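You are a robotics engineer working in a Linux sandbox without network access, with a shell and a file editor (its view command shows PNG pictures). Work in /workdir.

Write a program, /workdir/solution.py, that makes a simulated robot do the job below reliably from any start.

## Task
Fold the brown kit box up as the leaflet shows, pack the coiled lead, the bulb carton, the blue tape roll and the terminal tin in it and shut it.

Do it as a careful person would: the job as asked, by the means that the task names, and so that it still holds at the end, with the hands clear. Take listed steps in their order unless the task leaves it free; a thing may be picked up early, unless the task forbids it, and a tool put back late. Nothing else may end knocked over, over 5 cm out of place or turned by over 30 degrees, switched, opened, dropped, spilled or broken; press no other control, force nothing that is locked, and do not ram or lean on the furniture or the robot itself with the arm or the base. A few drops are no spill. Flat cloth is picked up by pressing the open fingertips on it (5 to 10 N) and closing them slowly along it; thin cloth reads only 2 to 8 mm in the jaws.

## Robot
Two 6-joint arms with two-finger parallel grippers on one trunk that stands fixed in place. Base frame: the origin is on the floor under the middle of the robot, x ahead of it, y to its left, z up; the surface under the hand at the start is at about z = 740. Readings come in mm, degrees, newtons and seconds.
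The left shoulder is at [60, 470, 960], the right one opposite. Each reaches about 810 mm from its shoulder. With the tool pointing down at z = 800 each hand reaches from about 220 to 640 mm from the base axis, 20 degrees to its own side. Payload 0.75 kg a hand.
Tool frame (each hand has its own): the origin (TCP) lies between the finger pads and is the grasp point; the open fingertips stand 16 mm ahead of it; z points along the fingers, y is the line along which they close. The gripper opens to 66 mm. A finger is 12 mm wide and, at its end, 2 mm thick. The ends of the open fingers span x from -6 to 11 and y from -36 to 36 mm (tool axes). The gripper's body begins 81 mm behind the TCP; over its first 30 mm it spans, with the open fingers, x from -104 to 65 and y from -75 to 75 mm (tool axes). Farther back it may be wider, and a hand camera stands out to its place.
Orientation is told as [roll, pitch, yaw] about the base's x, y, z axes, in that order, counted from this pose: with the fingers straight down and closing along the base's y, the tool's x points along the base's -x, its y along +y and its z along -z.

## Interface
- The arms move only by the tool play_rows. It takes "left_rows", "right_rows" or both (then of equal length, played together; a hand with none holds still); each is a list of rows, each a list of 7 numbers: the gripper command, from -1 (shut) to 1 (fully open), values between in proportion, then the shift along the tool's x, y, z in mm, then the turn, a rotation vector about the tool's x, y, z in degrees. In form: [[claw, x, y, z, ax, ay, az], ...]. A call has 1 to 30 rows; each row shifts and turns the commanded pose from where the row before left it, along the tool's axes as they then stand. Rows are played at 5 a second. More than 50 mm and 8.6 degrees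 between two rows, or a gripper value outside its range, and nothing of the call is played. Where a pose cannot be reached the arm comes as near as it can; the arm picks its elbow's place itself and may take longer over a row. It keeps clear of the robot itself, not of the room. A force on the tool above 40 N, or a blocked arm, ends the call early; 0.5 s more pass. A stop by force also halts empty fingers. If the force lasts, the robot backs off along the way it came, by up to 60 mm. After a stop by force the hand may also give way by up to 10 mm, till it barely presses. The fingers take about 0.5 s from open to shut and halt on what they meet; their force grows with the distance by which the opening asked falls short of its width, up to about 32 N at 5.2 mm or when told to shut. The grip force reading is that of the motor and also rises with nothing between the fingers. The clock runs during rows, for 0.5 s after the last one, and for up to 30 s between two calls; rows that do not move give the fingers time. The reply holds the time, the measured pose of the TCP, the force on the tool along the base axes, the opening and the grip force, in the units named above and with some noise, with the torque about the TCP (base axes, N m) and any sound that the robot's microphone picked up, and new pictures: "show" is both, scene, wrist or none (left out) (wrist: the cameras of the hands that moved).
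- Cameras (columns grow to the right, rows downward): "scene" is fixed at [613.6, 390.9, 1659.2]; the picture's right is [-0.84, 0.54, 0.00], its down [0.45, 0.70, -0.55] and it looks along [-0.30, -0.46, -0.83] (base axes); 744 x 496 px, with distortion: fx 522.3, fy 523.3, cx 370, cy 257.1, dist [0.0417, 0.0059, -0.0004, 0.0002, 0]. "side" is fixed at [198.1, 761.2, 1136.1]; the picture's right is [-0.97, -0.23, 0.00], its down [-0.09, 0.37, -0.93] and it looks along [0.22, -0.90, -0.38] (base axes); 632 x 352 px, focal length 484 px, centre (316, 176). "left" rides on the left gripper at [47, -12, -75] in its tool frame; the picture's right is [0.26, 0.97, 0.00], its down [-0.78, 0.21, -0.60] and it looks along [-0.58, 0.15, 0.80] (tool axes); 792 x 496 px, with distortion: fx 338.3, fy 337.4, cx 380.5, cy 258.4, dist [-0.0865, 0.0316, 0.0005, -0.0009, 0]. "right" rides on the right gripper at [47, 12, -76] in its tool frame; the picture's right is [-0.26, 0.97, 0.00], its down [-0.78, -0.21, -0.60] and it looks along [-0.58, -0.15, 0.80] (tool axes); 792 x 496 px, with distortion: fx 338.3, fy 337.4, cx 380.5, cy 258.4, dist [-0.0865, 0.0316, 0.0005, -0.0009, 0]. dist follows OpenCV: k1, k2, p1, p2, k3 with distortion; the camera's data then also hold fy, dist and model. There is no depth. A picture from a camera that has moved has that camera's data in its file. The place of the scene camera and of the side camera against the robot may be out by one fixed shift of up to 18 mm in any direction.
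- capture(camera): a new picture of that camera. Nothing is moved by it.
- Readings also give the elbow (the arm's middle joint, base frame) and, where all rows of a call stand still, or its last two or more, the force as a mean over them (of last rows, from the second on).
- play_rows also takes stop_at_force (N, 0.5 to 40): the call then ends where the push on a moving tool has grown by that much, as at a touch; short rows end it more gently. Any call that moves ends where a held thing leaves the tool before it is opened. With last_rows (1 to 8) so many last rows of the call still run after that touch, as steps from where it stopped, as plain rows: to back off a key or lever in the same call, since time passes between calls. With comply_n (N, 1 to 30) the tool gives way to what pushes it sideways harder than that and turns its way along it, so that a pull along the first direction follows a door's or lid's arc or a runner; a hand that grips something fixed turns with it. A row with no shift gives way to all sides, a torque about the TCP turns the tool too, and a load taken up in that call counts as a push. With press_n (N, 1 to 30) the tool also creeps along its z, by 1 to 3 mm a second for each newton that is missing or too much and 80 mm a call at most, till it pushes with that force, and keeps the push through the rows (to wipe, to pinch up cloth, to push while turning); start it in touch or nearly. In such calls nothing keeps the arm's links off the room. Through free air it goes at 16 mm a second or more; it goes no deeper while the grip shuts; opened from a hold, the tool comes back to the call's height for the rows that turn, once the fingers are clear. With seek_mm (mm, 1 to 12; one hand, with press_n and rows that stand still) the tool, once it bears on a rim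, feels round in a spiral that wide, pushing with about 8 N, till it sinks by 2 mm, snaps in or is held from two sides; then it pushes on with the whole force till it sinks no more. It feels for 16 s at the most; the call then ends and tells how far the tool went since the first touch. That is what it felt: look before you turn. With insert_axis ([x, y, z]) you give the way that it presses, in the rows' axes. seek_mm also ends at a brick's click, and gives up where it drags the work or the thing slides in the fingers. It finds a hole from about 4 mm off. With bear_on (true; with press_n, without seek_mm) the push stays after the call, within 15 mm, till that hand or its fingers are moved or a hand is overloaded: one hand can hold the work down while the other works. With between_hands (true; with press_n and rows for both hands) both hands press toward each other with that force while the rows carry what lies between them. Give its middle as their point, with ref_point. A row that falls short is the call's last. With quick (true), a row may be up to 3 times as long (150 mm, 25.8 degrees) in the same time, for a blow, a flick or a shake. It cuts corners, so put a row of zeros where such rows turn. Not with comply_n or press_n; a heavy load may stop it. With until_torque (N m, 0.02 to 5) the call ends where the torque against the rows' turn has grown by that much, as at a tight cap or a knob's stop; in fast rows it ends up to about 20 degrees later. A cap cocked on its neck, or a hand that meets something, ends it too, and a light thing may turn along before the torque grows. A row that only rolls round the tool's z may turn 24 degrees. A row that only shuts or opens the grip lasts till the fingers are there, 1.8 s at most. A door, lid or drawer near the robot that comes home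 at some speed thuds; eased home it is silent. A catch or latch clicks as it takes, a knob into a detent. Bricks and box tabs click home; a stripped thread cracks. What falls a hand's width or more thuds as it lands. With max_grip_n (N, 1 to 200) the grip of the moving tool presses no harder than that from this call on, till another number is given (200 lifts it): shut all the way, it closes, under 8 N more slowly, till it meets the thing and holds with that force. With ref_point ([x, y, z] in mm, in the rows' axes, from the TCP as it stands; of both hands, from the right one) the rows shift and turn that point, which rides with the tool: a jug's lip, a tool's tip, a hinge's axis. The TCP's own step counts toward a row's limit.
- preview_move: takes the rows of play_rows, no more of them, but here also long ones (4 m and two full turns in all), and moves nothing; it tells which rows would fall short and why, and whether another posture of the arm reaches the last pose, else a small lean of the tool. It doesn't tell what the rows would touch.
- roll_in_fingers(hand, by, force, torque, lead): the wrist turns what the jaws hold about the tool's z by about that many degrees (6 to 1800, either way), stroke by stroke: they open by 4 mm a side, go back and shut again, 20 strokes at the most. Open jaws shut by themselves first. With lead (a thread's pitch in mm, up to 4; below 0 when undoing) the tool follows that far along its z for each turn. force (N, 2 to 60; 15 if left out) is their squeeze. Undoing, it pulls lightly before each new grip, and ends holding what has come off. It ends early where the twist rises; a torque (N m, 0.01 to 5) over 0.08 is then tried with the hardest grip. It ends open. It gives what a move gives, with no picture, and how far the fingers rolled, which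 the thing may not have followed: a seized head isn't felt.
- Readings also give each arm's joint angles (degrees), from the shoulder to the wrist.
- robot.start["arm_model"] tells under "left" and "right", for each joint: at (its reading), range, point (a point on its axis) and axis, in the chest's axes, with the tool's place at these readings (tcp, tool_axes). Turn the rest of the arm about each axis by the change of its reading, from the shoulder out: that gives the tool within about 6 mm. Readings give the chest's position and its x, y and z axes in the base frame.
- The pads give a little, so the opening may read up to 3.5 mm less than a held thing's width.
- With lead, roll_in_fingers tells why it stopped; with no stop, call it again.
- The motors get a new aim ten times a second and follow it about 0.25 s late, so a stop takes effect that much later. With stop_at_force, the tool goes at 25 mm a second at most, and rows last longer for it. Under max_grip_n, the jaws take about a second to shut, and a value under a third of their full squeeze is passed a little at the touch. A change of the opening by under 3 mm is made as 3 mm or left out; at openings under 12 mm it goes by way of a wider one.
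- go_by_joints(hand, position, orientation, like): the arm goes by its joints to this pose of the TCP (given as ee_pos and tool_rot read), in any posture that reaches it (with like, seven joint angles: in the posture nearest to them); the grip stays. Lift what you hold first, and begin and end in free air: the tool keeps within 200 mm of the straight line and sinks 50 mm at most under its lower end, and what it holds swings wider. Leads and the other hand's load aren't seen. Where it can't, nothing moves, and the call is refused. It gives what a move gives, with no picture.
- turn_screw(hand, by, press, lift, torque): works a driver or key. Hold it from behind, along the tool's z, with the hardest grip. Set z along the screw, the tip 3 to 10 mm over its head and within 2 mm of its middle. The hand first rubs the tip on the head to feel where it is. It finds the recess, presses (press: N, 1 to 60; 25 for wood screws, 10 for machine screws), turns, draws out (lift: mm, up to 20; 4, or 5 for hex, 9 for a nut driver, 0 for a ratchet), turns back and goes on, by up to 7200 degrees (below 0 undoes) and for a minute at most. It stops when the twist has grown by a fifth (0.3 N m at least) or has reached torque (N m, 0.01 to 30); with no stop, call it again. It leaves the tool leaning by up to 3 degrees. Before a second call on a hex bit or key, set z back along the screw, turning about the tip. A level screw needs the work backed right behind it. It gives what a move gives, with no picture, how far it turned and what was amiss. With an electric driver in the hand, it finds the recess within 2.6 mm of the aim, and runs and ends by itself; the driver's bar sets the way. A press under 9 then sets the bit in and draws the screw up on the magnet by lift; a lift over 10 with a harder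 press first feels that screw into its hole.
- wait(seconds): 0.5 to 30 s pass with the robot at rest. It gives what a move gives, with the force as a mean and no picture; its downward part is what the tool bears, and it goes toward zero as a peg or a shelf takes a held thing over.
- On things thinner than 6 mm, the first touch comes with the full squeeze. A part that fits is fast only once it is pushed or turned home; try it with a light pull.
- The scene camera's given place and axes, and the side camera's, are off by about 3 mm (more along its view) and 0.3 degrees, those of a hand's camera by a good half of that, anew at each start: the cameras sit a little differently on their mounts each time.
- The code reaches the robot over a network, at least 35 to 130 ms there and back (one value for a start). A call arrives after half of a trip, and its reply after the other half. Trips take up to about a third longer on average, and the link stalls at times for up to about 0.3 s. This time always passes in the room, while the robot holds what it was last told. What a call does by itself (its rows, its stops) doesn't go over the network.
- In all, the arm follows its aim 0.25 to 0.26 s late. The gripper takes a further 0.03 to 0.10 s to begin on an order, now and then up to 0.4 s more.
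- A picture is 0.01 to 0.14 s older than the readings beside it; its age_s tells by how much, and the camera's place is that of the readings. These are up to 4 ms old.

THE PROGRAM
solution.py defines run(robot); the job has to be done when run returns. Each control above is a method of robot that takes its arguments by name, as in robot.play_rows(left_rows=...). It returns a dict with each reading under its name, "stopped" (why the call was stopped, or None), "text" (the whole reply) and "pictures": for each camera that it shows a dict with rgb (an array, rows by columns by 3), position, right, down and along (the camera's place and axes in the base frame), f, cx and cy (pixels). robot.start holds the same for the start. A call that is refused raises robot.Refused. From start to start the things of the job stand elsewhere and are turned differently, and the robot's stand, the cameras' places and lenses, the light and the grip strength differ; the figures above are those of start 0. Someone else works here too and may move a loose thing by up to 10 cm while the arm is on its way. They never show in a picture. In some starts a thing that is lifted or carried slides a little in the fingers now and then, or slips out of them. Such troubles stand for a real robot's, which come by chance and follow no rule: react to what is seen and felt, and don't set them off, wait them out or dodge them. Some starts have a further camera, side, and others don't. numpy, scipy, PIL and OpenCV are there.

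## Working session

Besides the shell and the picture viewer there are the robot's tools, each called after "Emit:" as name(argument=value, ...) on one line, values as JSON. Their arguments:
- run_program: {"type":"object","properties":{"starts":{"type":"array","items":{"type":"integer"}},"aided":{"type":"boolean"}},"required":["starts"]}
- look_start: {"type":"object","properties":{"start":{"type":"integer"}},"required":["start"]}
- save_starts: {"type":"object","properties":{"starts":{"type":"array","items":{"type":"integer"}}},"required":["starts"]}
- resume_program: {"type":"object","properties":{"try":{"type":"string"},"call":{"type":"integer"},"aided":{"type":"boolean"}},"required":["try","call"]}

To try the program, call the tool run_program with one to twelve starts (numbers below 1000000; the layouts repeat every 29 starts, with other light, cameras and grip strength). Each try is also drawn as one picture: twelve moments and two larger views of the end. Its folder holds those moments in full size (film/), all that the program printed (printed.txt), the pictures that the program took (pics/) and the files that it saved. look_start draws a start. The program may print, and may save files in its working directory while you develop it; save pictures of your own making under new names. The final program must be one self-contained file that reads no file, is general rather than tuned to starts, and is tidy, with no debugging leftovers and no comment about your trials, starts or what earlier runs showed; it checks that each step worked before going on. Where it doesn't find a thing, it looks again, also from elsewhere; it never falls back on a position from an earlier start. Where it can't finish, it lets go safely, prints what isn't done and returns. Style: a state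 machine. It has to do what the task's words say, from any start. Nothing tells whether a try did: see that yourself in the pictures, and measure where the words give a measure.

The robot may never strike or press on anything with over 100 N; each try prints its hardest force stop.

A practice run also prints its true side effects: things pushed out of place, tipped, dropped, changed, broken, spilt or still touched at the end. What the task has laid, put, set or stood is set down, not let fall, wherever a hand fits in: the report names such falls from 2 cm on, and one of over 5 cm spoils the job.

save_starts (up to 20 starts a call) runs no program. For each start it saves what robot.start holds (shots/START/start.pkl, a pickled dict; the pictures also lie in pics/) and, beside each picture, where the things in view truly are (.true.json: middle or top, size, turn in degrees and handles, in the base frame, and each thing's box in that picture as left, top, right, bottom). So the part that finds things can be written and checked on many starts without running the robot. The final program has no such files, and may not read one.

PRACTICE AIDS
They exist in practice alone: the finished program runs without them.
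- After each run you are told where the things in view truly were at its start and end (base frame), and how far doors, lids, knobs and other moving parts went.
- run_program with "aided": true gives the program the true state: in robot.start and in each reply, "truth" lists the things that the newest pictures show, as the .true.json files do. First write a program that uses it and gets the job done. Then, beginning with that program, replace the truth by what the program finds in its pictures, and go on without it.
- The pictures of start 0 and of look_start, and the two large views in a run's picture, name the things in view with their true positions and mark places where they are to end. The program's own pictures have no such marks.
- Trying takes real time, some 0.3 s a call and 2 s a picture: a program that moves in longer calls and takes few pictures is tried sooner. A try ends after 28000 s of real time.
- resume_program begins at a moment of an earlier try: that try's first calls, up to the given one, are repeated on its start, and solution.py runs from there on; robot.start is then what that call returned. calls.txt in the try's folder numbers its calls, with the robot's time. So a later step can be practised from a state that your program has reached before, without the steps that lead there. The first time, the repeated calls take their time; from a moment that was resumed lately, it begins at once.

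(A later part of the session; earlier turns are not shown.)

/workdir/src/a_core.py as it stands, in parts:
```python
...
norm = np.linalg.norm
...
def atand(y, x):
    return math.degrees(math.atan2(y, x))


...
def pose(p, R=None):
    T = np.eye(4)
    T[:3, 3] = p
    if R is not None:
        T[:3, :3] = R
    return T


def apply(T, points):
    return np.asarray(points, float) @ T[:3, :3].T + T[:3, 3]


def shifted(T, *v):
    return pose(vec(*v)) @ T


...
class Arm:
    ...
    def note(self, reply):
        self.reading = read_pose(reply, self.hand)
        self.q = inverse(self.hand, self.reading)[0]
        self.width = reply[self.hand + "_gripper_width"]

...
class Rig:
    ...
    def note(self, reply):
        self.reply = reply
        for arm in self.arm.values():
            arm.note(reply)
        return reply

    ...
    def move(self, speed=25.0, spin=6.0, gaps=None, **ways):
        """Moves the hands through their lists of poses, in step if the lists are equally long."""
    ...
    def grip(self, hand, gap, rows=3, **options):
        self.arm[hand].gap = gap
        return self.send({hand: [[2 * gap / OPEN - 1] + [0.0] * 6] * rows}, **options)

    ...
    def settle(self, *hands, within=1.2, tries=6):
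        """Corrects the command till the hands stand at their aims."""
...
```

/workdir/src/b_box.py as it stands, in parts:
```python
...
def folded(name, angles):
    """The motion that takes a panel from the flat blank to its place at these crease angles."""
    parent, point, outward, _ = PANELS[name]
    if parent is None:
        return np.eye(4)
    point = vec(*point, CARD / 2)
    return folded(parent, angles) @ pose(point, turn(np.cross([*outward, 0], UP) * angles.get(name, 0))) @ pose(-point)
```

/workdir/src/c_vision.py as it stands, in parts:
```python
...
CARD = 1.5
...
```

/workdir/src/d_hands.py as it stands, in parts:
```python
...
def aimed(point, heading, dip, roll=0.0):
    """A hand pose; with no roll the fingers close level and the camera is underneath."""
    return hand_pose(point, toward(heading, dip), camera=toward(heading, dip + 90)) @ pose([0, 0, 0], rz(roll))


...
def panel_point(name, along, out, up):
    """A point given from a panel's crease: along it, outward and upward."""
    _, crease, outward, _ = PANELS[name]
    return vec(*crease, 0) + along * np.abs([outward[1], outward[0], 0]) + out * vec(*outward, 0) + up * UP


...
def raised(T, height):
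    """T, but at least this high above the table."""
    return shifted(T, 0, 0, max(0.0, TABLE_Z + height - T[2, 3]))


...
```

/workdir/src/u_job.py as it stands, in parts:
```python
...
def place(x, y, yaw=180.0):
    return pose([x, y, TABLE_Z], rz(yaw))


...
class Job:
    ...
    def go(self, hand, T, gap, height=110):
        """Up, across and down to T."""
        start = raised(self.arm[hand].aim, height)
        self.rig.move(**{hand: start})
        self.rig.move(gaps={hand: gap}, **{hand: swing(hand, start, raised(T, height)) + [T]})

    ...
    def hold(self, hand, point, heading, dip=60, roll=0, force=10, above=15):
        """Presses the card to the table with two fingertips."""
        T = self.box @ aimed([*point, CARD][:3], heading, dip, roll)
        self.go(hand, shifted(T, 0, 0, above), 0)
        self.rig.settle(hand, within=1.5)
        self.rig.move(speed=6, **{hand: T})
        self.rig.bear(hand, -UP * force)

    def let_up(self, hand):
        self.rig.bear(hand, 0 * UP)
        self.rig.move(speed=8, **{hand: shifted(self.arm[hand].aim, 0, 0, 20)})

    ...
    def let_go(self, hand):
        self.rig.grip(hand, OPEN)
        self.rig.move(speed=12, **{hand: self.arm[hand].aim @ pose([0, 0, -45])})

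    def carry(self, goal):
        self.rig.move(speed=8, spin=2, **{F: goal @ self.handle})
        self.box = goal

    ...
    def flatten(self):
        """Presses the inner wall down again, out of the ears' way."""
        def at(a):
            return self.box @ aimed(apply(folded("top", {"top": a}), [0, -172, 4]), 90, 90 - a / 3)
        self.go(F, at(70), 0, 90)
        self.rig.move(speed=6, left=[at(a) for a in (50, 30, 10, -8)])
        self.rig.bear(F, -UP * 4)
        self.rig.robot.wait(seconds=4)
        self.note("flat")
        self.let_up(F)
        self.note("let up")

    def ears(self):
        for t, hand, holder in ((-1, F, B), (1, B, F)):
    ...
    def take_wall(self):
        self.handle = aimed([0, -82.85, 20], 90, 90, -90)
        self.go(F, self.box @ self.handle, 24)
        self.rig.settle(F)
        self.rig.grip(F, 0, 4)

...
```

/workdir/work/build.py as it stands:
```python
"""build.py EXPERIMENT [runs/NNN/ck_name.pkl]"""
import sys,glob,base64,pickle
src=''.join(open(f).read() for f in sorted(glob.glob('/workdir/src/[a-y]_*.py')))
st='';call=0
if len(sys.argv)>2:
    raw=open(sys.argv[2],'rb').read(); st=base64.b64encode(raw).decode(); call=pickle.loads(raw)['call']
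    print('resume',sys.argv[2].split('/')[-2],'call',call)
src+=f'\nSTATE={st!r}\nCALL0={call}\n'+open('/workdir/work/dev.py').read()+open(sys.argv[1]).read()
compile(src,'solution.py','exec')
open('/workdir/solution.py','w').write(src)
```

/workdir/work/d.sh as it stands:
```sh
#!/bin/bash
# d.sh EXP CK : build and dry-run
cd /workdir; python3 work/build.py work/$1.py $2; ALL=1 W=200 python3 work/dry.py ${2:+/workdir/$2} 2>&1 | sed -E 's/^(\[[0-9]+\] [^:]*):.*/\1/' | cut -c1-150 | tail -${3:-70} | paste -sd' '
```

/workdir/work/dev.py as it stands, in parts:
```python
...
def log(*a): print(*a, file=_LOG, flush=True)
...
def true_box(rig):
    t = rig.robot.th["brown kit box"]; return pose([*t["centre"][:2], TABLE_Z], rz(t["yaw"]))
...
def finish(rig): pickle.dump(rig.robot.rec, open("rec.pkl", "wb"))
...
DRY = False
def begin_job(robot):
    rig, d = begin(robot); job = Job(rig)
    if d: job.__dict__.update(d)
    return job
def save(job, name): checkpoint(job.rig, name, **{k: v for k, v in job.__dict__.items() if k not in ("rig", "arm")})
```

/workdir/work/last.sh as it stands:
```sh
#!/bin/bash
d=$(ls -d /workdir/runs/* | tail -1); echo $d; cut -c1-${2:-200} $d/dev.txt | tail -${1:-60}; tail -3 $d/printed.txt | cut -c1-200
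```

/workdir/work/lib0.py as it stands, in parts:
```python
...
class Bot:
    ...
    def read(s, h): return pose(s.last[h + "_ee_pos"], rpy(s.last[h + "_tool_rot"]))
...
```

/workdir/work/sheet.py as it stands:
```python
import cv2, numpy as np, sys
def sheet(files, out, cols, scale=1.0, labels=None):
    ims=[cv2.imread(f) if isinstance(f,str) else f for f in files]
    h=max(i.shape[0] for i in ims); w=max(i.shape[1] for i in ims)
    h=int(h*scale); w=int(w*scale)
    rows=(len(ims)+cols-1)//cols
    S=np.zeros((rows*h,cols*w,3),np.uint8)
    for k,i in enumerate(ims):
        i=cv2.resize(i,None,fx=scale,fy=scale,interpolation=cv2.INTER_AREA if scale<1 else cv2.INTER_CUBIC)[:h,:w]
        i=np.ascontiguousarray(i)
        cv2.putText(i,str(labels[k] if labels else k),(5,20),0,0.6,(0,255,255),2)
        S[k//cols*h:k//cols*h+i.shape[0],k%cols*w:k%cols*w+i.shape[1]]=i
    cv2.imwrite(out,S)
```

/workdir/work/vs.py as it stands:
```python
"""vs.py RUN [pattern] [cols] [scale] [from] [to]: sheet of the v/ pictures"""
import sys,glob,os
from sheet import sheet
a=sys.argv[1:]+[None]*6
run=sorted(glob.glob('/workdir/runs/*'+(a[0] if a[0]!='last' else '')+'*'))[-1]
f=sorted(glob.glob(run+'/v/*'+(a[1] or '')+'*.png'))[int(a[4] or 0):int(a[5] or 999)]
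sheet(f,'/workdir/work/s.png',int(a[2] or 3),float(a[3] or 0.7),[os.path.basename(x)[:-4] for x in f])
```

Emit:
resume_program(try="039_start5", call=392, aided=true)

```text
start 5: the program ran to its end; ended at 920 s after 142 calls; force stops 0; side effects: none; picture: runs/040_start5/film.png
truly, at the start (base frame, mm): brown kit box middle [413.0, 9.0, 741.0], turned 179.0 degrees; coiled lead middle [277.0, 240.0, 750.0], turned 178.0 degrees; brown kit box inside top [413.0, 8.0, 742.0], turned 179.0 degrees; bulb carton middle [526.0, 295.0, 754.0], turned -119.0 degrees; blue tape roll middle [604.0, 184.0, 749.0], turned 116.0 degrees; terminal tin middle [328.0, -432.0, 750.0], turned 172.0 degrees; brown kit box right back ear middle [299.0, -101.0, 741.0], turned to 0.0 degrees (shut 90.0, open 0.0); brown kit box back wall middle [411.0, -103.0, 741.0], turned to -0.0 degrees (shut 90.0, open 0.0); brown kit box inner wall middle [416.0, 179.0, 741.0], turned to -0.0 degrees (shut 90.0, open 0.0); brown kit box right side middle [300.0, 11.0, 741.0], turned to -0.0 degrees (shut 90.0, open 0.0); brown kit box right lid wing middle [306.0, -212.0, 741.0], turned to 0.0 degrees (shut 90.0, open 0.0); brown kit box wall top middle [415.0, 150.0, 741.0], turned to -0.0 degrees (shut 90.0, open 0.0); brown kit box lid middle [409.0, -210.0, 741.0], turned to 0.0 degrees (shut 90.0, open 0.0); brown kit box front wall middle [415.0, 121.0, 741.0], turned to -0.0 degrees (shut 90.0, open 0.0); brown kit box left front ear middle [527.0, 119.0, 741.0], turned to -0.0 degrees (shut 90.0, open 0.0); brown kit box left back ear middle [524.0, -104.0, 741.0], turned to 0.0 degrees (shut 90.0, open 0.0)
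truly, at the end (base frame, mm): brown kit box middle [387.0, 60.0, 741.0], turned 178.0 degrees; coiled lead middle [420.0, 88.0, 753.0], turned -92.0 degrees; brown kit box inside top [387.0, 59.0, 742.0], turned 178.0 degrees; bulb carton middle [350.0, 91.0, 756.0], turned -92.0 degrees; blue tape roll middle [416.0, 24.0, 752.0], turned 69.0 degrees; terminal tin middle [354.0, 29.0, 753.0], turned -131.0 degrees; brown kit box wall top middle [389.0, 143.0, 794.0], turned to 85.8 degrees (shut 90.0, open 0.0); brown kit box right lid wing middle [298.0, -160.0, 762.0], turned to 91.4 degrees (shut 90.0, open 0.0); brown kit box front wall middle [389.0, 146.0, 768.0], turned to 89.5 degrees (shut 90.0, open 0.0); brown kit box inner wall middle [389.0, 140.0, 768.0], turned to 93.4 degrees (shut 90.0, open 0.0); brown kit box lid flap middle [377.0, -255.0, 757.0], turned to 46.7 degrees (shut 90.0, open 0.0); brown kit box lid middle [380.0, -159.0, 741.0], turned to -0.0 degrees (shut 90.0, open 0.0); brown kit box right side middle [301.0, 63.0, 768.0], turned to 90.0 degrees (shut 90.0, open 0.0); brown kit box left front ear middle [446.0, 141.0, 767.0], turned to 89.6 degrees (shut 90.0, open 0.0); brown kit box left lid wing middle [460.0, -165.0, 762.0], turned to 94.9 degrees (shut 90.0, open 0.0); brown kit box right back ear middle [326.0, -26.0, 767.0], turned to 79.7 degrees (shut 90.0, open 0.0)
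truly, parts that move: brown kit box right back ear turns from 90 (shut) to 0 (open) degrees: 0 at the start, 0 to 79.9 on the way, 79.7 at the end; brown kit box back wall turns from 90 (shut) to 0 (open) degrees: -0 at the start, -0.6 to 0.3 on the way, 0 at the end; brown kit box inner wall turns from 90 (shut) to 0 (open) degrees: -0 at the start, -0 to 97.3 on the way, 93.4 at the end; brown kit box right side turns from 90 (shut) to 0 (open) degrees: -0 at the start, -0 to 90 on the way, 90 at the end; brown kit box right lid wing turns from 90 (shut) to 0 (open) degrees: 0 at the start, 0 to 153.5 on the way, 91.4 at the end; brown kit box wall top turns from 90 (shut) to 0 (open) degrees: -0 at the start, -0 to 86.3 on the way, 85.8 at the end; brown kit box lid turns from 90 (shut) to 0 (open) degrees: 0 at the start, -0.8 to 0.7 on the way, -0 at the end; brown kit box front wall turns from 90 (shut) to 0 (open) degrees: -0 at the start, -0 to 89.9 on the way, 89.5 at the end
```

```bash
cd /workdir; work/last.sh 90 | sed -E 's/^(\[[0-9]+\] [^:]*):.*/\1/' | cut -c1-150 | paste -sd' ' | sed 's/  */ /g'; cd work; python3 vs.py last "" 5 0.4
```

```text
/workdir/runs/040_start5 [392] look coiled lead left 0 22.326337314073662 [ 46.2 21.1 127.8 -0. 31.2 44.2] [ 46.4 47.7 73.3 -0. 59. 134.4] [395] high L at [ 113.1 -178.3 116.5] miss [-2.1 -2.2 0.5] w 66.0 R at [ 56.7 252.7 195.4] miss [-0.6 0.6 5.4] w 66.0 [400] over L at [ 115.4 -176.6 65.6] miss [ 0.2 -0.5 -0.4] w 66.0 R at [ 56.3 252.5 196.1] miss [-1. 0.3 6.1] w 66.0 [403] around L at [ 115. -176.5 6.2] miss [-0.2 -0.4 0.2] w 66.0 R at [ 56.2 252.3 196.5] miss [-1.1 0.1 6.5] w 66.0 force 10.3 [404] held L at [ 114.6 -176.1 5.7] miss [-0.6 -0. -0.3] w 53.5 R at [ 56. 252.3 196.8] miss [-1.3 0.1 6.8] w 66.0 [413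] above L at [-30.2 -30.7 66.4] miss [ 0.8 0.3 -1.1] w 53.5 R at [ 56.1 252.1 197.7] miss [-1.1 -0.1 7.7] w 66.0 [420] set L at [-32.4 -31.2 8. ] miss [-1.4 -0.2 0.5] w 53.5 R at [ 56. 251.7 197.9] miss [-1.2 -0.4 7.9] w 66.0 [423] left L at [-31.4 -31.6 96.6] miss [-0.4 -0.6 -0.9] w 61.5 R at [ 56. 251.6 198.1] miss [-1.2 -0.5 8.1] w 66.0 {'name': 'coiled lead', 'centre': [420.0, 88.0, 753.0], 'size': [57.0, 54.0, 21.0], 'yaw': -92.0, 'tilt': 0, 'foot_top_z': [742.0, 763.0], 'n': 423} [ bulb carton left 0 26.138919653196993 [ 20.7 43.9 81.4 0. 54.8 -97.3] [ 52.9 40.9 86.9 0. 52.1 -39.1] [427] high L at [-132.1 -244.4 118. ] miss [-0.4 -1.7 2. ] w 65.5 R at [ 56. 251.5 198.6] miss [-1.2 -0.7 8.6] w 66.0 [434] over L at [-131.8 -243. 65.3] miss [-0.2 -0.3 -0.7] w 65.5 R at [ 56.1 251.5 198.7] miss [-1.1 -0.6 8.7] w 66.0 [447] around L at [-131.1 -242.8 6.1] miss [ 0.5 -0.1 0.1] w 65.5 R at [ 56.1 251.5 198.9] miss [-1.1 -0.6 8.9] w 66.0 force 9.8 [448] held L at [-130.8 -243.8 7.1] miss [ 0.8 -1.1 1.1] w 29.2 R at [ 56.1 251.5 199. ] miss [-1.1 -0.7 9. ] w 66.0 [453] above L at [ 38.9 -30.8 67.6] miss [0.9 0.2 0.1] w 29.2 R at [ 56.1 251.4 199. ] miss [-1.1 -0.8 9. ] w 66.0 [457] set L at [ 37.6 -30.4 9.1] miss [-0.4 0.6 1.6] w 29.2 R at [ 56.1 251.4 199.1] miss [-1.1 -0.8 9.1] w 66.0 [460] left L at [ 38.3 -31.2 98.2] miss [ 0.3 -0.2 0.7] w 37.2 R at [ 56.1 251.4 199.1] miss [-1.1 -0.8 9.1] w 66.0 {'name': 'bulb carton', 'centre': [350.0, 91.0, 756.0], 'size': [60.0, 30.0, 28.0], 'yaw': -92.0, 'tilt': 0, 'foot_top_z': [742.0, 770.0], 'n': 460} [ blue tape roll left 10 9.053725978116546 [ 26.5 60.9 47.6 3.6 62. 160.1] [ 48.6 52.1 65.2 8.3 55.7 132.3] [464] high L at [-213.1 -134.3 115.6] miss [ 0.9 -3.2 -0.4] w 66.0 R at [ 56.1 251.3 199.3] miss [-1.1 -0.9 9.3] w 66.0 [472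] over L at [-211.9 -130.9 63.5] miss [ 2.1 0.2 -2.5] w 66.0 R at [ 56.1 251.3 199.3] miss [-1.1 -0.9 9.3] w 66.0 [481] around L at [-213.9 -130.8 6. ] miss [0.1 0.3 0. ] w 66.0 R at [ 56.1 251.3 199.3] miss [-1.1 -0.9 9.3] w 66.0 force 10.4 [482] held L at [-213.6 -130.7 2.9] miss [ 0.4 0.4 -3.1] w 52.2 R at [ 56.1 251.3 199.3] miss [-1.1 -0.9 9.3] w 66.0 [489] above L at [-30.8 34.9 67.5] miss [ 0.2 -0.7 -0. ] w 52.2 R at [ 56.1 251.3 199.4] miss [-1.1 -0.9 9.4] w 66.0 [493] set L at [-31.1 35.7 7.9] miss [-0.1 0.1 0.4] w 52.2 R at [ 56.1 251.3 199.4] miss [-1.1 -0.9 9.4] w 66.0 [496] left L at [-31.7 34.5 99.6] miss [-0.7 -1.1 2.1] w 60.2 R at [ 56.1 251.3 199.4] miss [-1.1 -0.9 9.4] w 66.0 {'name': 'blue tape roll', 'centre': [416.0, 24.0, 752.0], 'size': [54.0, 54.0, 19.0], 'yaw': 69.0, 'tilt': 0, 'foot_top_z': [742.0, 761.0], 'n': 496} terminal tin right 0 10.67116708969705 [ 7.7 15.6 139. -0. 25.4 157.7] [ 59.3 59.3 49.8 -0. 70.9 151.3] [502] high L at [ 73.5 -133.3 191.1] miss [ 3. -5.7 1.1] w 66.0 [510] over L at [ 73.6 -133.8 191.6] miss [ 3.1 -6.2 1.6] w 66.0 [514] around L at [ 73.7 -133.9 191.8] miss [ 3.2 -6.3 1.8] w 66.0 force 10.6 [515] held L at [ 73.6 -134. 192. ] miss [ 3.1 -6.4 2. ] w 66.0 [520] above L at [ 73.6 -134.2 192.4] miss [ 3.1 -6.6 2.4] w 66.0 R at [32.4 35.3 66.8] miss [-0.6 0.3 -0.7] w 46.5 [529] set L at [ 73.6 -134.2 192.9] miss [ 3.1 -6.6 2.9] w 66.0 R at [33.2 33.6 8. ] miss [ 0.2 -1.4 0.5] w 46.5 [532] left L at [ 73.6 -134.2 193. ] miss [ 3.1 -6.6 3. ] w 66.0 R at [ 32.9 33.1 100.2] miss [-0.1 -1.9 2.7] w 54.5 {'name': 'terminal tin', 'centre': [354.0, 29.0, 753.0], 'size': [48.0, 48.0, 21.0], 'yaw': -131.0, 'tilt': 0, 'foot_top_z': [742.0, 763.0], 'n': 532} [534] look CHECKPOINT packed 534
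```

View /workdir/work/s.png

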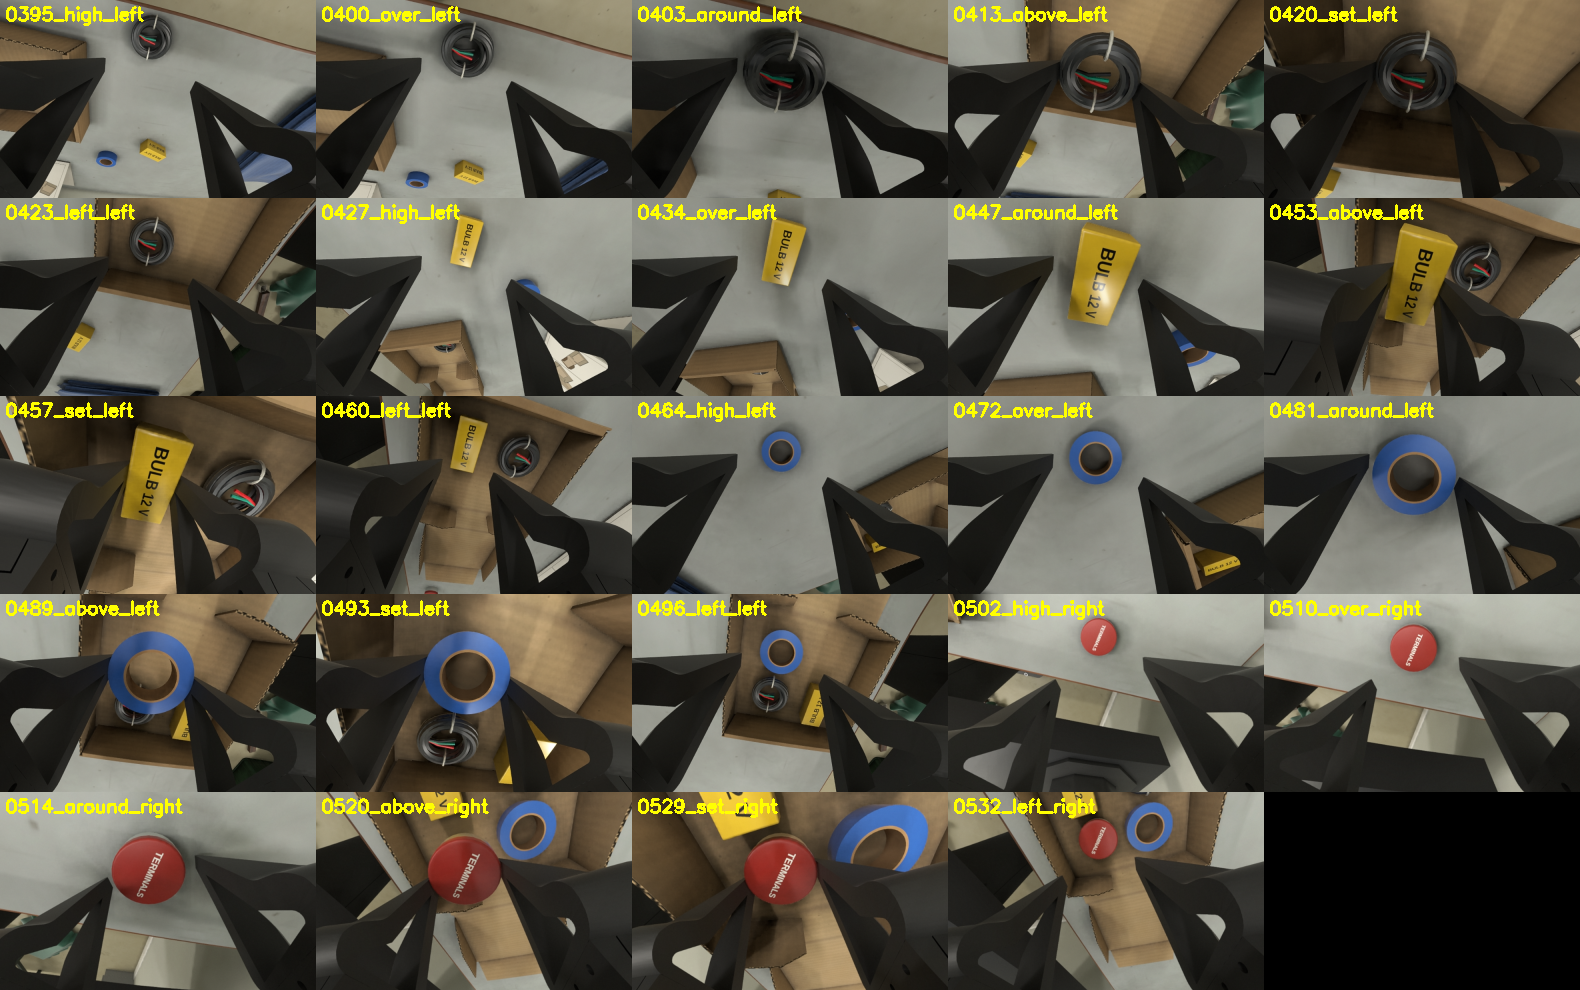

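```bash
cd /workdir; cat >> src/u_job.py <<'E'

    # ------------------------------------------------------------ shutting

    def lift_lid(self):
        self.take_wall()
        grasp = aimed(panel_point("flap", 0, 19, CARD / 2), -90, 0, 90)
        def way(*angles):
            return [self.box @ folded("flap", {"back": b, "flap": f}) @ grasp for b, f in angles]
        T = way((0, self.angles["flap"] + 4))[0]
        self.go(B, T @ pose([0, 0, -40]), 28)
        self.rig.settle(B, within=2)
        self.rig.move(speed=8, right=T)
        self.rig.grip(B, 0, 4)
        self.note("pinched", B)
        self.rig.move(speed=12, right=way(*[(b, 47 - b / 5) for b in range(6, 73, 6)]))
        self.note("lifted", "scene")
        self.rig.move(speed=12, right=way(*[(b, 47 - b / 9) for b in range(66, 35, -6)]))
        self.let_go(B)
        self.note("free", "scene")

    def on_lid(self, back, lid, dip, off=0):
        return self.box @ aimed(apply(folded("lid", {"back": back, "lid": lid}), [0, 238, -4 - off]), -90, dip, 180)

    def push_lid(self):
        T = self.on_lid(30, 0, 22, 12)
        self.go(B, shifted(T, *(self.box[:3, 1] * 90)), 0, 260)
        self.rig.move(speed=10, right=[T] + [self.on_lid(b, b / 15, 22) for b in range(30, 91, 10)] + [self.on_lid(90, a, 22) for a in (15, 25)])
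        self.note("upright", "scene")
        self.rig.grip(F, 30)
        self.go(F, self.box @ aimed([0, -100, 15], 90, 45, -90), 0, 75)
        self.rig.move(speed=5, left=self.box @ aimed([0, -88, 15], 90, 45, -90))
        self.rig.move(speed=8, right=[self.on_lid(90, a, 22 + (a - 25) / 4) for a in range(32, 69, 6)])
        self.rig.settle(B, within=2)
        self.note("over", "scene", F)

    def tuck(self):
        def key(slope, flap, off=0):
            angles = {"back": 90, "lid": 90 - slope, "flap": flap}
            upper = apply(folded("lid", angles), [0, 286, -1 - off])
            lower = apply(folded("flap", angles), [0, 326, -1 - off])
            d = upper - lower
            return self.box @ aimed((upper + lower) / 2, 90, atand(d[1], d[2]), -90), norm(d)
        def stroke(*keys):
            self.rig.move(speed=4, spin=4, gaps={F: [gap for _, gap in keys]}, left=[T for T, _ in keys])
        T, gap = key(22, 47, 12)
        self.rig.move(left=self.arm[F].aim @ pose([0, 0, -80]))
        self.go(F, T, gap, 140)
        self.rig.settle(F, within=2)
        stroke(key(22, 47), key(22, 55))
        self.note("straddled", F, "side")
        self.rig.move(right=self.arm[B].aim @ pose([0, 0, -120]))
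        self.rig.move(right=self.box @ aimed([0, 100, 35], -90, 40, 180))
        self.rig.move(speed=5, right=self.box @ aimed([0, 88, 35], -90, 40, 180))
        self.rig.settle(B, within=2)
        self.note("backed", F, "side")
        stroke(*[key(22, f) for f in (65, 75, 85, 95, 105)])
        self.note("folded", F, "side")
        self.rig.settle(F, B, within=1.5)
        self.note("settled", F, "side")
        stroke(key(17, 105), key(12, 103))
        self.rig.settle(F, B, within=1.5)
        self.note("entered", F, "side")
E
cat > work/e20.py <<'E'
def run(robot):
    job = begin_job(robot); self = job; rig = job.rig
    try:
        self.look()
        self.lift_lid(); save(job, "lifted")
        self.push_lid(); save(job, "over")
        self.tuck(); save(job, "entered")
    except Trouble as e: log("TROUBLE", e)
    finish(job.rig)
E
work/d.sh e20 runs/040_start5/ck_packed.pkl
```

```text
resume 040_start5 call 534
[534] look [554] pinched [556] lifted [560] free CHECKPOINT lifted 560    DRY {'r.dummy~table': 0.1}    DRY {'r.dummy~table': -0.7} [565] upright [578] over CHECKPOINT over 578 [585] straddled [596] backed [599] folded [607] settled [616] entered CHECKPOINT entered 616 
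```

```bash
cd /workdir; python3 - <<'E'
p='src/u_job.py'; s=open(p).read()
s=s.replace("[0, 238, -4 - off]), -90, dip, 180)","[0, 245, -2 - off]), -90, dip, 90)")
s=s.replace("self.on_lid(30, 0, 22, 12)","self.on_lid(30, 0, 12, 8)").replace("self.on_lid(b, b / 15, 22)","self.on_lid(b, b / 15, 8 + b / 7)")
s=s.replace("-90, 40, 180))","-90, 40, 90))")
s=s.replace("""        self.take_wall()
        grasp = aimed(panel_point("flap", 0, 19""","""        self.take_wall()
        self.carry(place(390, 20))
        self.look()
        grasp = aimed(panel_point("flap", 0, 19""")
open(p,'w').write(s)
E
work/d.sh e20 runs/040_start5/ck_packed.pkl
```

```text
resume 040_start5 call 534
[534] look [544] look [555] pinched [557] lifted [561] free CHECKPOINT lifted 561 [566] upright [579] over CHECKPOINT over 579 [587] straddled [598] backed [601] folded [609] settled [618] entered CHECKPOINT entered 618 
```

Emit:
resume_program(try="040_start5", call=534, aided=true)

```text
start 5: the program ran to its end; ended at 1007 s after 62 calls; force stops 0; side effects: kit box lid is still touched; picture: runs/041_start5/film.png
truly, at the start (base frame, mm): brown kit box middle [413.0, 9.0, 741.0], turned 179.0 degrees; coiled lead middle [277.0, 240.0, 750.0], turned 178.0 degrees; brown kit box inside top [413.0, 8.0, 742.0], turned 179.0 degrees; bulb carton middle [526.0, 295.0, 754.0], turned -119.0 degrees; blue tape roll middle [604.0, 184.0, 749.0], turned 116.0 degrees; terminal tin middle [328.0, -432.0, 750.0], turned 172.0 degrees; brown kit box right back ear middle [299.0, -101.0, 741.0], turned to 0.0 degrees (shut 90.0, open 0.0); brown kit box back wall middle [411.0, -103.0, 741.0], turned to -0.0 degrees (shut 90.0, open 0.0); brown kit box inner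 wall middle [416.0, 179.0, 741.0], turned to -0.0 degrees (shut 90.0, open 0.0); brown kit box right side middle [300.0, 11.0, 741.0], turned to -0.0 degrees (shut 90.0, open 0.0); brown kit box right lid wing middle [306.0, -212.0, 741.0], turned to 0.0 degrees (shut 90.0, open 0.0); brown kit box wall top middle [415.0, 150.0, 741.0], turned to -0.0 degrees (shut 90.0, open 0.0); brown kit box lid middle [409.0, -210.0, 741.0], turned to 0.0 degrees (shut 90.0, open 0.0); brown kit box front wall middle [415.0, 121.0, 741.0], turned to -0.0 degrees (shut 90.0, open 0.0); brown kit box left front ear middle [527.0, 119.0, 741.0], turned to -0.0 degrees (shut 90.0, open 0.0); brown kit box left back ear middle [524.0, -104.0, 741.0], turned to 0.0 degrees (shut 90.0, open 0.0)
truly, at the end (base frame, mm): brown kit box middle [386.0, 46.0, 741.0], turned 179.0 degrees; coiled lead middle [418.0, 83.0, 753.0], turned -95.0 degrees; brown kit box inside top [386.0, 45.0, 742.0], turned 179.0 degrees; bulb carton middle [349.0, 80.0, 756.0], turned -90.0 degrees; blue tape roll middle [418.0, 29.0, 752.0], turned 86.0 degrees; terminal tin middle [354.0, 26.0, 753.0], turned -139.0 degrees; brown kit box wall top middle [387.0, 130.0, 794.0], turned to 84.7 degrees (shut 90.0, open 0.0); brown kit box back wall middle [385.0, -64.0, 749.0], turned to 16.3 degrees (shut 90.0, open 0.0); brown kit box lid flap middle [386.0, 58.0, 855.0], turned to 47.7 degrees (shut 90.0, open 0.0); brown kit box lid middle [385.0, -26.0, 807.0], turned to 124.6 degrees (shut 90.0, open 0.0); brown kit box inner wall middle [387.0, 126.0, 768.0], turned to 94.4 degrees (shut 90.0, open 0.0); brown kit box front wall middle [387.0, 132.0, 768.0], turned to 89.5 degrees (shut 90.0, open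 0.0); brown kit box left lid wing middle [463.0, -12.0, 794.0], turned to 101.4 degrees (shut 90.0, open 0.0); brown kit box left back ear middle [466.0, -9.0, 767.0], turned to 168.0 degrees (shut 90.0, open 0.0); brown kit box left side middle [473.0, 46.0, 768.0], turned to 89.0 degrees (shut 90.0, open 0.0); brown kit box right lid wing middle [306.0, -10.0, 794.0], turned to 98.5 degrees (shut 90.0, open 0.0)
truly, parts that move: brown kit box right back ear turns from 90 (shut) to 0 (open) degrees: 0 at the start, 0 to 170.9 on the way, 170.5 at the end; brown kit box back wall turns from 90 (shut) to 0 (open) degrees: -0 at the start, -0 to 31.6 on the way, 16.3 at the end; brown kit box inner wall turns from 90 (shut) to 0 (open) degrees: -0 at the start, -0 to 95.6 on the way, 94.4 at the end; brown kit box right side turns from 90 (shut) to 0 (open) degrees: -0 at the start, -0 to 90 on the way, 89 at the end; brown kit box right lid wing turns from 90 (shut) to 0 (open) degrees: 0 at the start, 0 to 106.4 on the way, 98.5 at the end; brown kit box wall top turns from 90 (shut) to 0 (open) degrees: -0 at the start, -0 to 87 on the way, 84.7 at the end; brown kit box lid turns from 90 (shut) to 0 (open) degrees: 0 at the start, 0 to 124.6 on the way, 124.6 at the end; brown kit box front wall turns from 90 (shut) to 0 (open) degrees: -0 at the start, -0 to 90.5 on the way, 89.5 at the end
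```

```bash
cd /workdir; work/last.sh 60 | sed -E 's/ (LS|RS|LFE|RFE|WT|IW)=[-0-9?]+//g' | cut -c1-150; cd work; python3 vs.py last "" 4 0.5
```

```text
/workdir/runs/041_start5
[534] look: box [387.0, 60.0, 741.0] 178.0 tilt 0 | FW=90 FL=47 LW=95 RW=91
[544] look: box [389.0, 23.0, 742.0] 180.0 tilt 0 | LBE=79 RBE=80 FW=90 FL=47? LW=95? RW=91
[550] pinched: box [390.0, 21.0, 742.0] 180.0 tilt 0 | LBE=79? RBE=80? FW=90 FL=51 LW=95 RW=91
       L at [ -0.6 -81.9  19.7] miss [ 0.4 -2.1 -0.3] w 7.0 R at [ -1.6 312.2  16.3] miss [-1.6 -0.6  0.8] w 1.5
[552] lifted: box [388.0, 18.0, 751.0] 179.0 tilt 6 | LBE=79? RBE=80? FW=90 LID=57 FL=22 LW=95 RW=91
       L at [  0.5 -80.2  19.4] miss [ 1.5 -0.3 -0.6] w 7.8 R at [ -0.7 148.5 224. ] miss [-0.7  1.2  0.1] w 1.5
[556] free: box [387.0, 19.0, 741.0] 179.0 tilt 0 | LBE=81 RBE=81 FW=90 LID=18? FL=39 LW=95 RW=91?
       L at [  1.3 -79.4  19. ] miss [ 2.3  0.4 -1. ] w 7.0
CHECKPOINT lifted 556
[561] upright: box [389.0, 20.0, 741.0] 179.0 tilt 0 | LBE=81? RBE=81? FW=90 BW=2? LID=81 FL=41 LW=108 RW=106
       L at [ -0.7 -81.2  19.1] miss [ 0.3 -1.4 -0.9] w 7.0 R at [ -8.1  47.9 155.4] miss [-8.1  5.1  4. ] w 0.0
[570] over: box [385.0, 27.0, 741.0] 178.0 tilt 0 | LBE=169 RBE=81? FW=90 BW=2? LID=114 FL=36 LW=105 RW=100
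       L at [ -5.2 -92.6  15.5] miss [-5.2 -4.6  0.5] w 0.0 R at [  0.7 -13.5  95.7] miss [ 0.7 -0.9 -0.2] w 0.0
CHECKPOINT over 570
[578] straddled: box [385.0, 27.0, 741.0] 178.0 tilt 0 | LBE=170 RBE=81? FW=90 BW=2? LID=116 FL=36 LW=104 RW=100
       L at [ -1.5 -69.9 107. ] miss [-1.5 -0.7  0.8] w 38.0 R at [  2.5 -12.7  93.9] miss [ 2.5 -0.1 -2. ] w 0.0
[585] backed: box [386.0, 45.0, 741.0] 179.0 tilt 0 | LBE=168 RBE=171 FW=90 BW=18 LID=125 FL=45 LW=101 RW=99
       L at [ -1.  -70.2 107.8] miss [-1.  -1.   1.6] w 38.0 R at [-1.6 88.  35.9] miss [-1.6 -0.   0.9] w 0.0
[588] folded: box [386.0, 46.0, 741.0] 179.0 tilt 0 | LBE=168 RBE=170? FW=90 BW=17 LID=125 FL=52 LW=101 RW=99
       L at [ -1.1 -61.5  99.5] miss [-1.1 -0.9 -0.4] w 28.0 R at [-1.2 88.1 35. ] miss [-1.2  0.1 -0. ] w 0.0
[590] settled: box [386.0, 46.0, 741.0] 179.0 tilt 0 | LBE=168 RBE=170? FW=90 BW=17 LID=125 FL=52 LW=101 RW=99
       L at [ -1.1 -61.5  99.5] miss [-1.1 -0.9 -0.4] w 28.0 R at [-1.2 88.1 35. ] miss [-1.2  0.1 -0. ] w 0.0
[596] entered: box [386.0, 46.0, 741.0] 179.0 tilt 0 | LBE=168 RBE=170? FW=90 BW=16 LID=125 FL=48 LW=101 RW=98?
       L at [  0.5 -66.3  72.6] miss [ 0.5  0.6 -1.3] w 28.0 R at [-0.9 87.8 34.7] miss [-0.9 -0.2 -0.3] w 0.0
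CHECKPOINT entered 596
```

View /workdir/work/s.png

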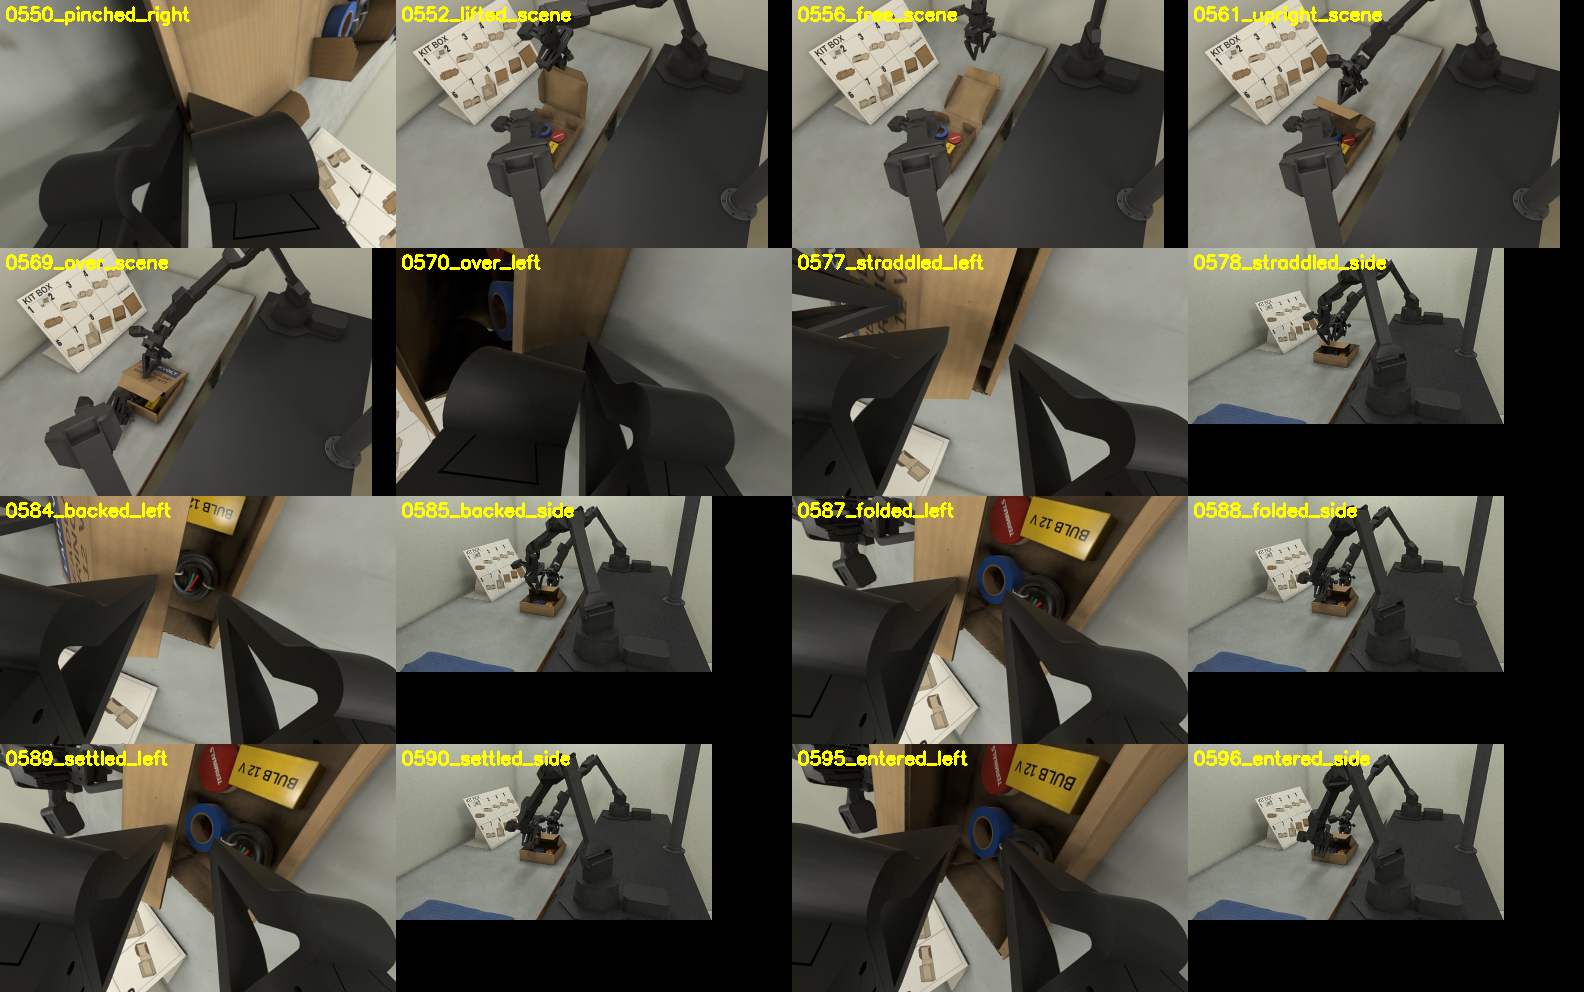

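```bash
cd /workdir; python3 - <<'E'
p='src/u_job.py'; s=open(p).read()
s=s.replace("""        self.carry(place(390, 20))
        self.look()
""","""        self.carry(place(390, 20))
        self.rig.grip(F, 30)
        self.rig.move(left=raised(self.arm[F].aim, 110))
        self.look()
        self.hold(F, (33, 35, 22.5), 90, 60, 180, 8)
""")
s=s.replace("""        self.rig.grip(F, 30)
        self.go(F, self.box @ aimed([0, -100, 15], 90, 45, -90), 0, 75)
        self.rig.move(speed=5, left=self.box @ aimed([0, -88, 15], 90, 45, -90))
""","""        self.let_up(F)
        self.rig.move(left=[self.box @ aimed(p, 90, 60, 180) for p in ([20, -30, 75], [0, -170, 110])])
        self.note("alone", F)
""")
s=s.replace("for a in (15, 25)])","for a in (12, 20)])").replace("22 + (a - 25) / 4) for a in range(32, 69, 6)","22 + (a - 20) / 4) for a in range(26, 69, 6)")
s=s.replace("        self.rig.move(left=self.arm[F].aim @ pose([0, 0, -80]))\n","")
s=s.replace('''self.note("over", "scene", F)''','''self.note("over", "scene", F)
        self.box = true_box(self.rig) if not DRY else self.box''')
open(p,'w').write(s)
E
work/d.sh e20 runs/040_start5/ck_packed.pkl
```

```text
resume 040_start5 call 534
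[534] look [546] look [562] pinched [564] lifted [568] free CHECKPOINT lifted 568 [573] upright    DRY {'l.cam~other.f+1': 9.6} [577] alone [586] over CHECKPOINT over 586 [592] straddled [603] backed [606] folded [614] settled [623] entered CHECKPOINT entered 623 
```

Emit:
resume_program(try="040_start5", call=534, aided=true)

```text
start 5: the program ran to its end; ended at 1013 s after 62 calls; force stops 0; side effects: kit box back is still touched; kit box lid is still touched; kit box flap is still touched; picture: runs/042_start5/film.png
truly, at the start (base frame, mm): brown kit box middle [413.0, 9.0, 741.0], turned 179.0 degrees; coiled lead middle [277.0, 240.0, 750.0], turned 178.0 degrees; brown kit box inside top [413.0, 8.0, 742.0], turned 179.0 degrees; bulb carton middle [526.0, 295.0, 754.0], turned -119.0 degrees; blue tape roll middle [604.0, 184.0, 749.0], turned 116.0 degrees; terminal tin middle [328.0, -432.0, 750.0], turned 172.0 degrees; brown kit box right back ear middle [299.0, -101.0, 741.0], turned to 0.0 degrees (shut 90.0, open 0.0); brown kit box back wall middle [411.0, -103.0, 741.0], turned to -0.0 degrees (shut 90.0, open 0.0); brown kit box inner wall middle [416.0, 179.0, 741.0], turned to -0.0 degrees (shut 90.0, open 0.0); brown kit box right side middle [300.0, 11.0, 741.0], turned to -0.0 degrees (shut 90.0, open 0.0); brown kit box right lid wing middle [306.0, -212.0, 741.0], turned to 0.0 degrees (shut 90.0, open 0.0); brown kit box wall top middle [415.0, 150.0, 741.0], turned to -0.0 degrees (shut 90.0, open 0.0); brown kit box lid middle [409.0, -210.0, 741.0], turned to 0.0 degrees (shut 90.0, open 0.0); brown kit box front wall middle [415.0, 121.0, 741.0], turned to -0.0 degrees (shut 90.0, open 0.0);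 brown kit box left front ear middle [527.0, 119.0, 741.0], turned to -0.0 degrees (shut 90.0, open 0.0); brown kit box left back ear middle [524.0, -104.0, 741.0], turned to 0.0 degrees (shut 90.0, open 0.0)
truly, at the end (base frame, mm): brown kit box middle [387.0, 20.0, 741.0], turned 179.0 degrees; bulb carton middle [350.0, 51.0, 756.0], turned -92.0 degrees; terminal tin middle [356.0, -13.0, 753.0], turned -131.0 degrees; brown kit box lid flap middle [389.0, 94.0, 805.0], turned to 92.8 degrees (shut 90.0, open 0.0); brown kit box back wall middle [385.0, -67.0, 768.0], turned to 86.8 degrees (shut 90.0, open 0.0); brown kit box wall top middle [389.0, 103.0, 794.0], turned to 81.4 degrees (shut 90.0, open 0.0); brown kit box inner wall middle [389.0, 100.0, 769.0], turned to 97.7 degrees (shut 90.0, open 0.0); brown kit box front wall middle [389.0, 106.0, 768.0], turned to 89.5 degrees (shut 90.0, open 0.0); brown kit box lid middle [387.0, 11.0, 810.0], turned to 81.5 degrees (shut 90.0, open 0.0); brown kit box right lid wing middle [305.0, 21.0, 791.0], turned to 91.0 degrees (shut 90.0, open 0.0); brown kit box left side middle [474.0, 18.0, 768.0], turned to 88.8 degrees (shut 90.0, open 0.0); brown kit box right side middle [300.0, 22.0, 768.0], turned to 88.8 degrees (shut 90.0, open 0.0); kit box leaflet middle [747.0, -147.0, 873.0], turned -94.0 degrees
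truly, parts that move: brown kit box right back ear turns from 90 (shut) to 0 (open) degrees: 0 at the start, 0 to 89 on the way, 89 at the end; brown kit box back wall turns from 90 (shut) to 0 (open) degrees: -0 at the start, -0 to 90.5 on the way, 86.8 at the end; brown kit box inner wall turns from 90 (shut) to 0 (open) degrees: -0 at the start, -0 to 97.8 on the way, 97.7 at the end; brown kit box right side turns from 90 (shut) to 0 (open) degrees: -0 at the start, -0 to 90 on the way, 88.8 at the end; brown kit box right lid wing turns from 90 (shut) to 0 (open) degrees: 0 at the start, 0 to 91.4 on the way, 91 at the end; brown kit box wall top turns from 90 (shut) to 0 (open) degrees: -0 at the start, -0 to 86.2 on the way, 81.4 at the end; brown kit box lid turns from 90 (shut) to 0 (open) degrees: 0 at the start, -0.1 to 81.5 on the way, 81.5 at the end; brown kit box front wall turns from 90 (shut) to 0 (open) degrees: -0 at the start, -0 to 89.9 on the way, 89.5 at the end
```

```bash
cd /workdir; work/last.sh 60 | sed -E 's/ (LS|RS|LFE|RFE|WT|IW)=[-0-9?]+//g' | cut -c1-150; cd work; python3 vs.py last "" 5 0.4
```

```text
/workdir/runs/042_start5
[534] look: box [387.0, 60.0, 741.0] 178.0 tilt 0 | RBE=80 FW=90 FL=47 LW=95 RW=91
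[542] look: box [388.0, 23.0, 741.0] 179.0 tilt 0 | LBE=79 RBE=80 FW=90 FL=47 LW=95? RW=91
[556] pinched: box [388.0, 23.0, 741.0] 179.0 tilt 0 | LBE=79 RBE=80 FW=90 FL=49 LW=95? RW=91?
       L at [31.6 35.8 25.6] miss [-1.4  0.8  3.1] w 0.0 R at [ -0.1 311.5  15.4] miss [-0.1 -1.4 -0. ] w 1.5
[558] lifted: box [387.0, 21.0, 741.0] 178.0 tilt 0 | LBE=87 RBE=87 FW=90 BW=56 LID=22 FL=27 LW=95? RW=91?
       L at [33.3 36.4 25.6] miss [0.3 1.4 3.1] w 0.0 R at [  4.2 143.8 222. ] miss [ 4.2 -3.5 -1.9] w 1.5
[562] free: box [387.0, 21.0, 741.0] 178.0 tilt 0 | LBE=82 RBE=82 FW=90 BW=16 LID=11? FL=39 LW=95? RW=91?
       L at [33.  36.3 25.5] miss [-0.   1.3  3. ] w 0.0
CHECKPOINT lifted 562
[567] upright: box [387.0, 21.0, 741.0] 178.0 tilt 0 | LBE=89 RBE=89 FW=90? BW=82 LID=30 FL=39 LW=95 RW=91
       L at [32.9 36.1 25.5] miss [-0.1  1.1  3. ] w 0.0 R at [ -1.4  51.4 155.8] miss [-1.4 -0.1  1.1] w 0.0
[571] alone: box [387.0, 21.0, 741.0] 179.0 tilt 0 | LBE=89 RBE=89? FW=90 BW=83 LID=30 FL=39 LW=95 RW=91
       L at [  -1.8 -170.4  110.5] miss [-1.8 -0.4  0.5] w 0.0 R at [ -2.3  50.7 156. ] miss [-2.3 -0.8  1.3] w 0.0
[575] over: box [387.0, 21.0, 741.0] 179.0 tilt 0 | LBE=90? RBE=89? FW=90 BW=90 LID=67 FL=39 LW=95 RW=91
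       L at [  -0.4 -170.7  110.5] miss [-0.4 -0.7  0.5] w 0.0 R at [ -1.3 -12.9  95.4] miss [-1.3 -0.3 -0.5] w 0.0
CHECKPOINT over 575
[580] straddled: box [387.0, 21.0, 741.0] 178.0 tilt 0 | LBE=90? RBE=89? FW=90 BW=90 LID=69 FL=45 LW=95 RW=91
       L at [ -0.5 -72.2 107.4] miss [-0.5 -3.   1.2] w 38.0 R at [ -1.8 -15.6  95.2] miss [-0.8 -1.  -0.7] w 0.0
[585] backed: box [387.0, 21.0, 741.0] 179.0 tilt 0 | LBE=90 RBE=89? FW=90 BW=90 LID=69 FL=45 LW=95 RW=91
       L at [ -0.4 -72.5 107.9] miss [-0.4 -3.3  1.7] w 38.0 R at [-0.2 88.  35.8] miss [-0.2 -0.   0.8] w 0.0
[588] folded: box [387.0, 21.0, 741.0] 178.0 tilt 0 | LBE=89 RBE=89? FW=90 BW=86 LID=73 FL=80 LW=95 RW=91
       L at [ -2.1 -66.5 100.2] miss [-2.1 -5.9  0.3] w 29.2 R at [-0.7 88.1 35.7] miss [-0.7  0.1  0.7] w 0.0
[592] settled: box [387.0, 20.0, 741.0] 179.0 tilt 0 | LBE=89 RBE=89? FW=90 BW=86 LID=73 FL=94 LW=95 RW=91
       L at [  0.9 -60.6  99.1] miss [ 0.9  0.  -0.8] w 29.5 R at [-1.  88.1 35.5] miss [-1.   0.1  0.5] w 0.0
[596] entered: box [387.0, 20.0, 741.0] 179.0 tilt 0 | LBE=89 RBE=89? FW=90 BW=87 LID=82 FL=93 LW=94 RW=91
       L at [  1.2 -66.7  73.3] miss [ 1.2  0.1 -0.6] w 29.2 R at [ 0.6 88.  33.7] miss [ 0.6  0.  -1.3] w 0.0
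CHECKPOINT entered 596
```

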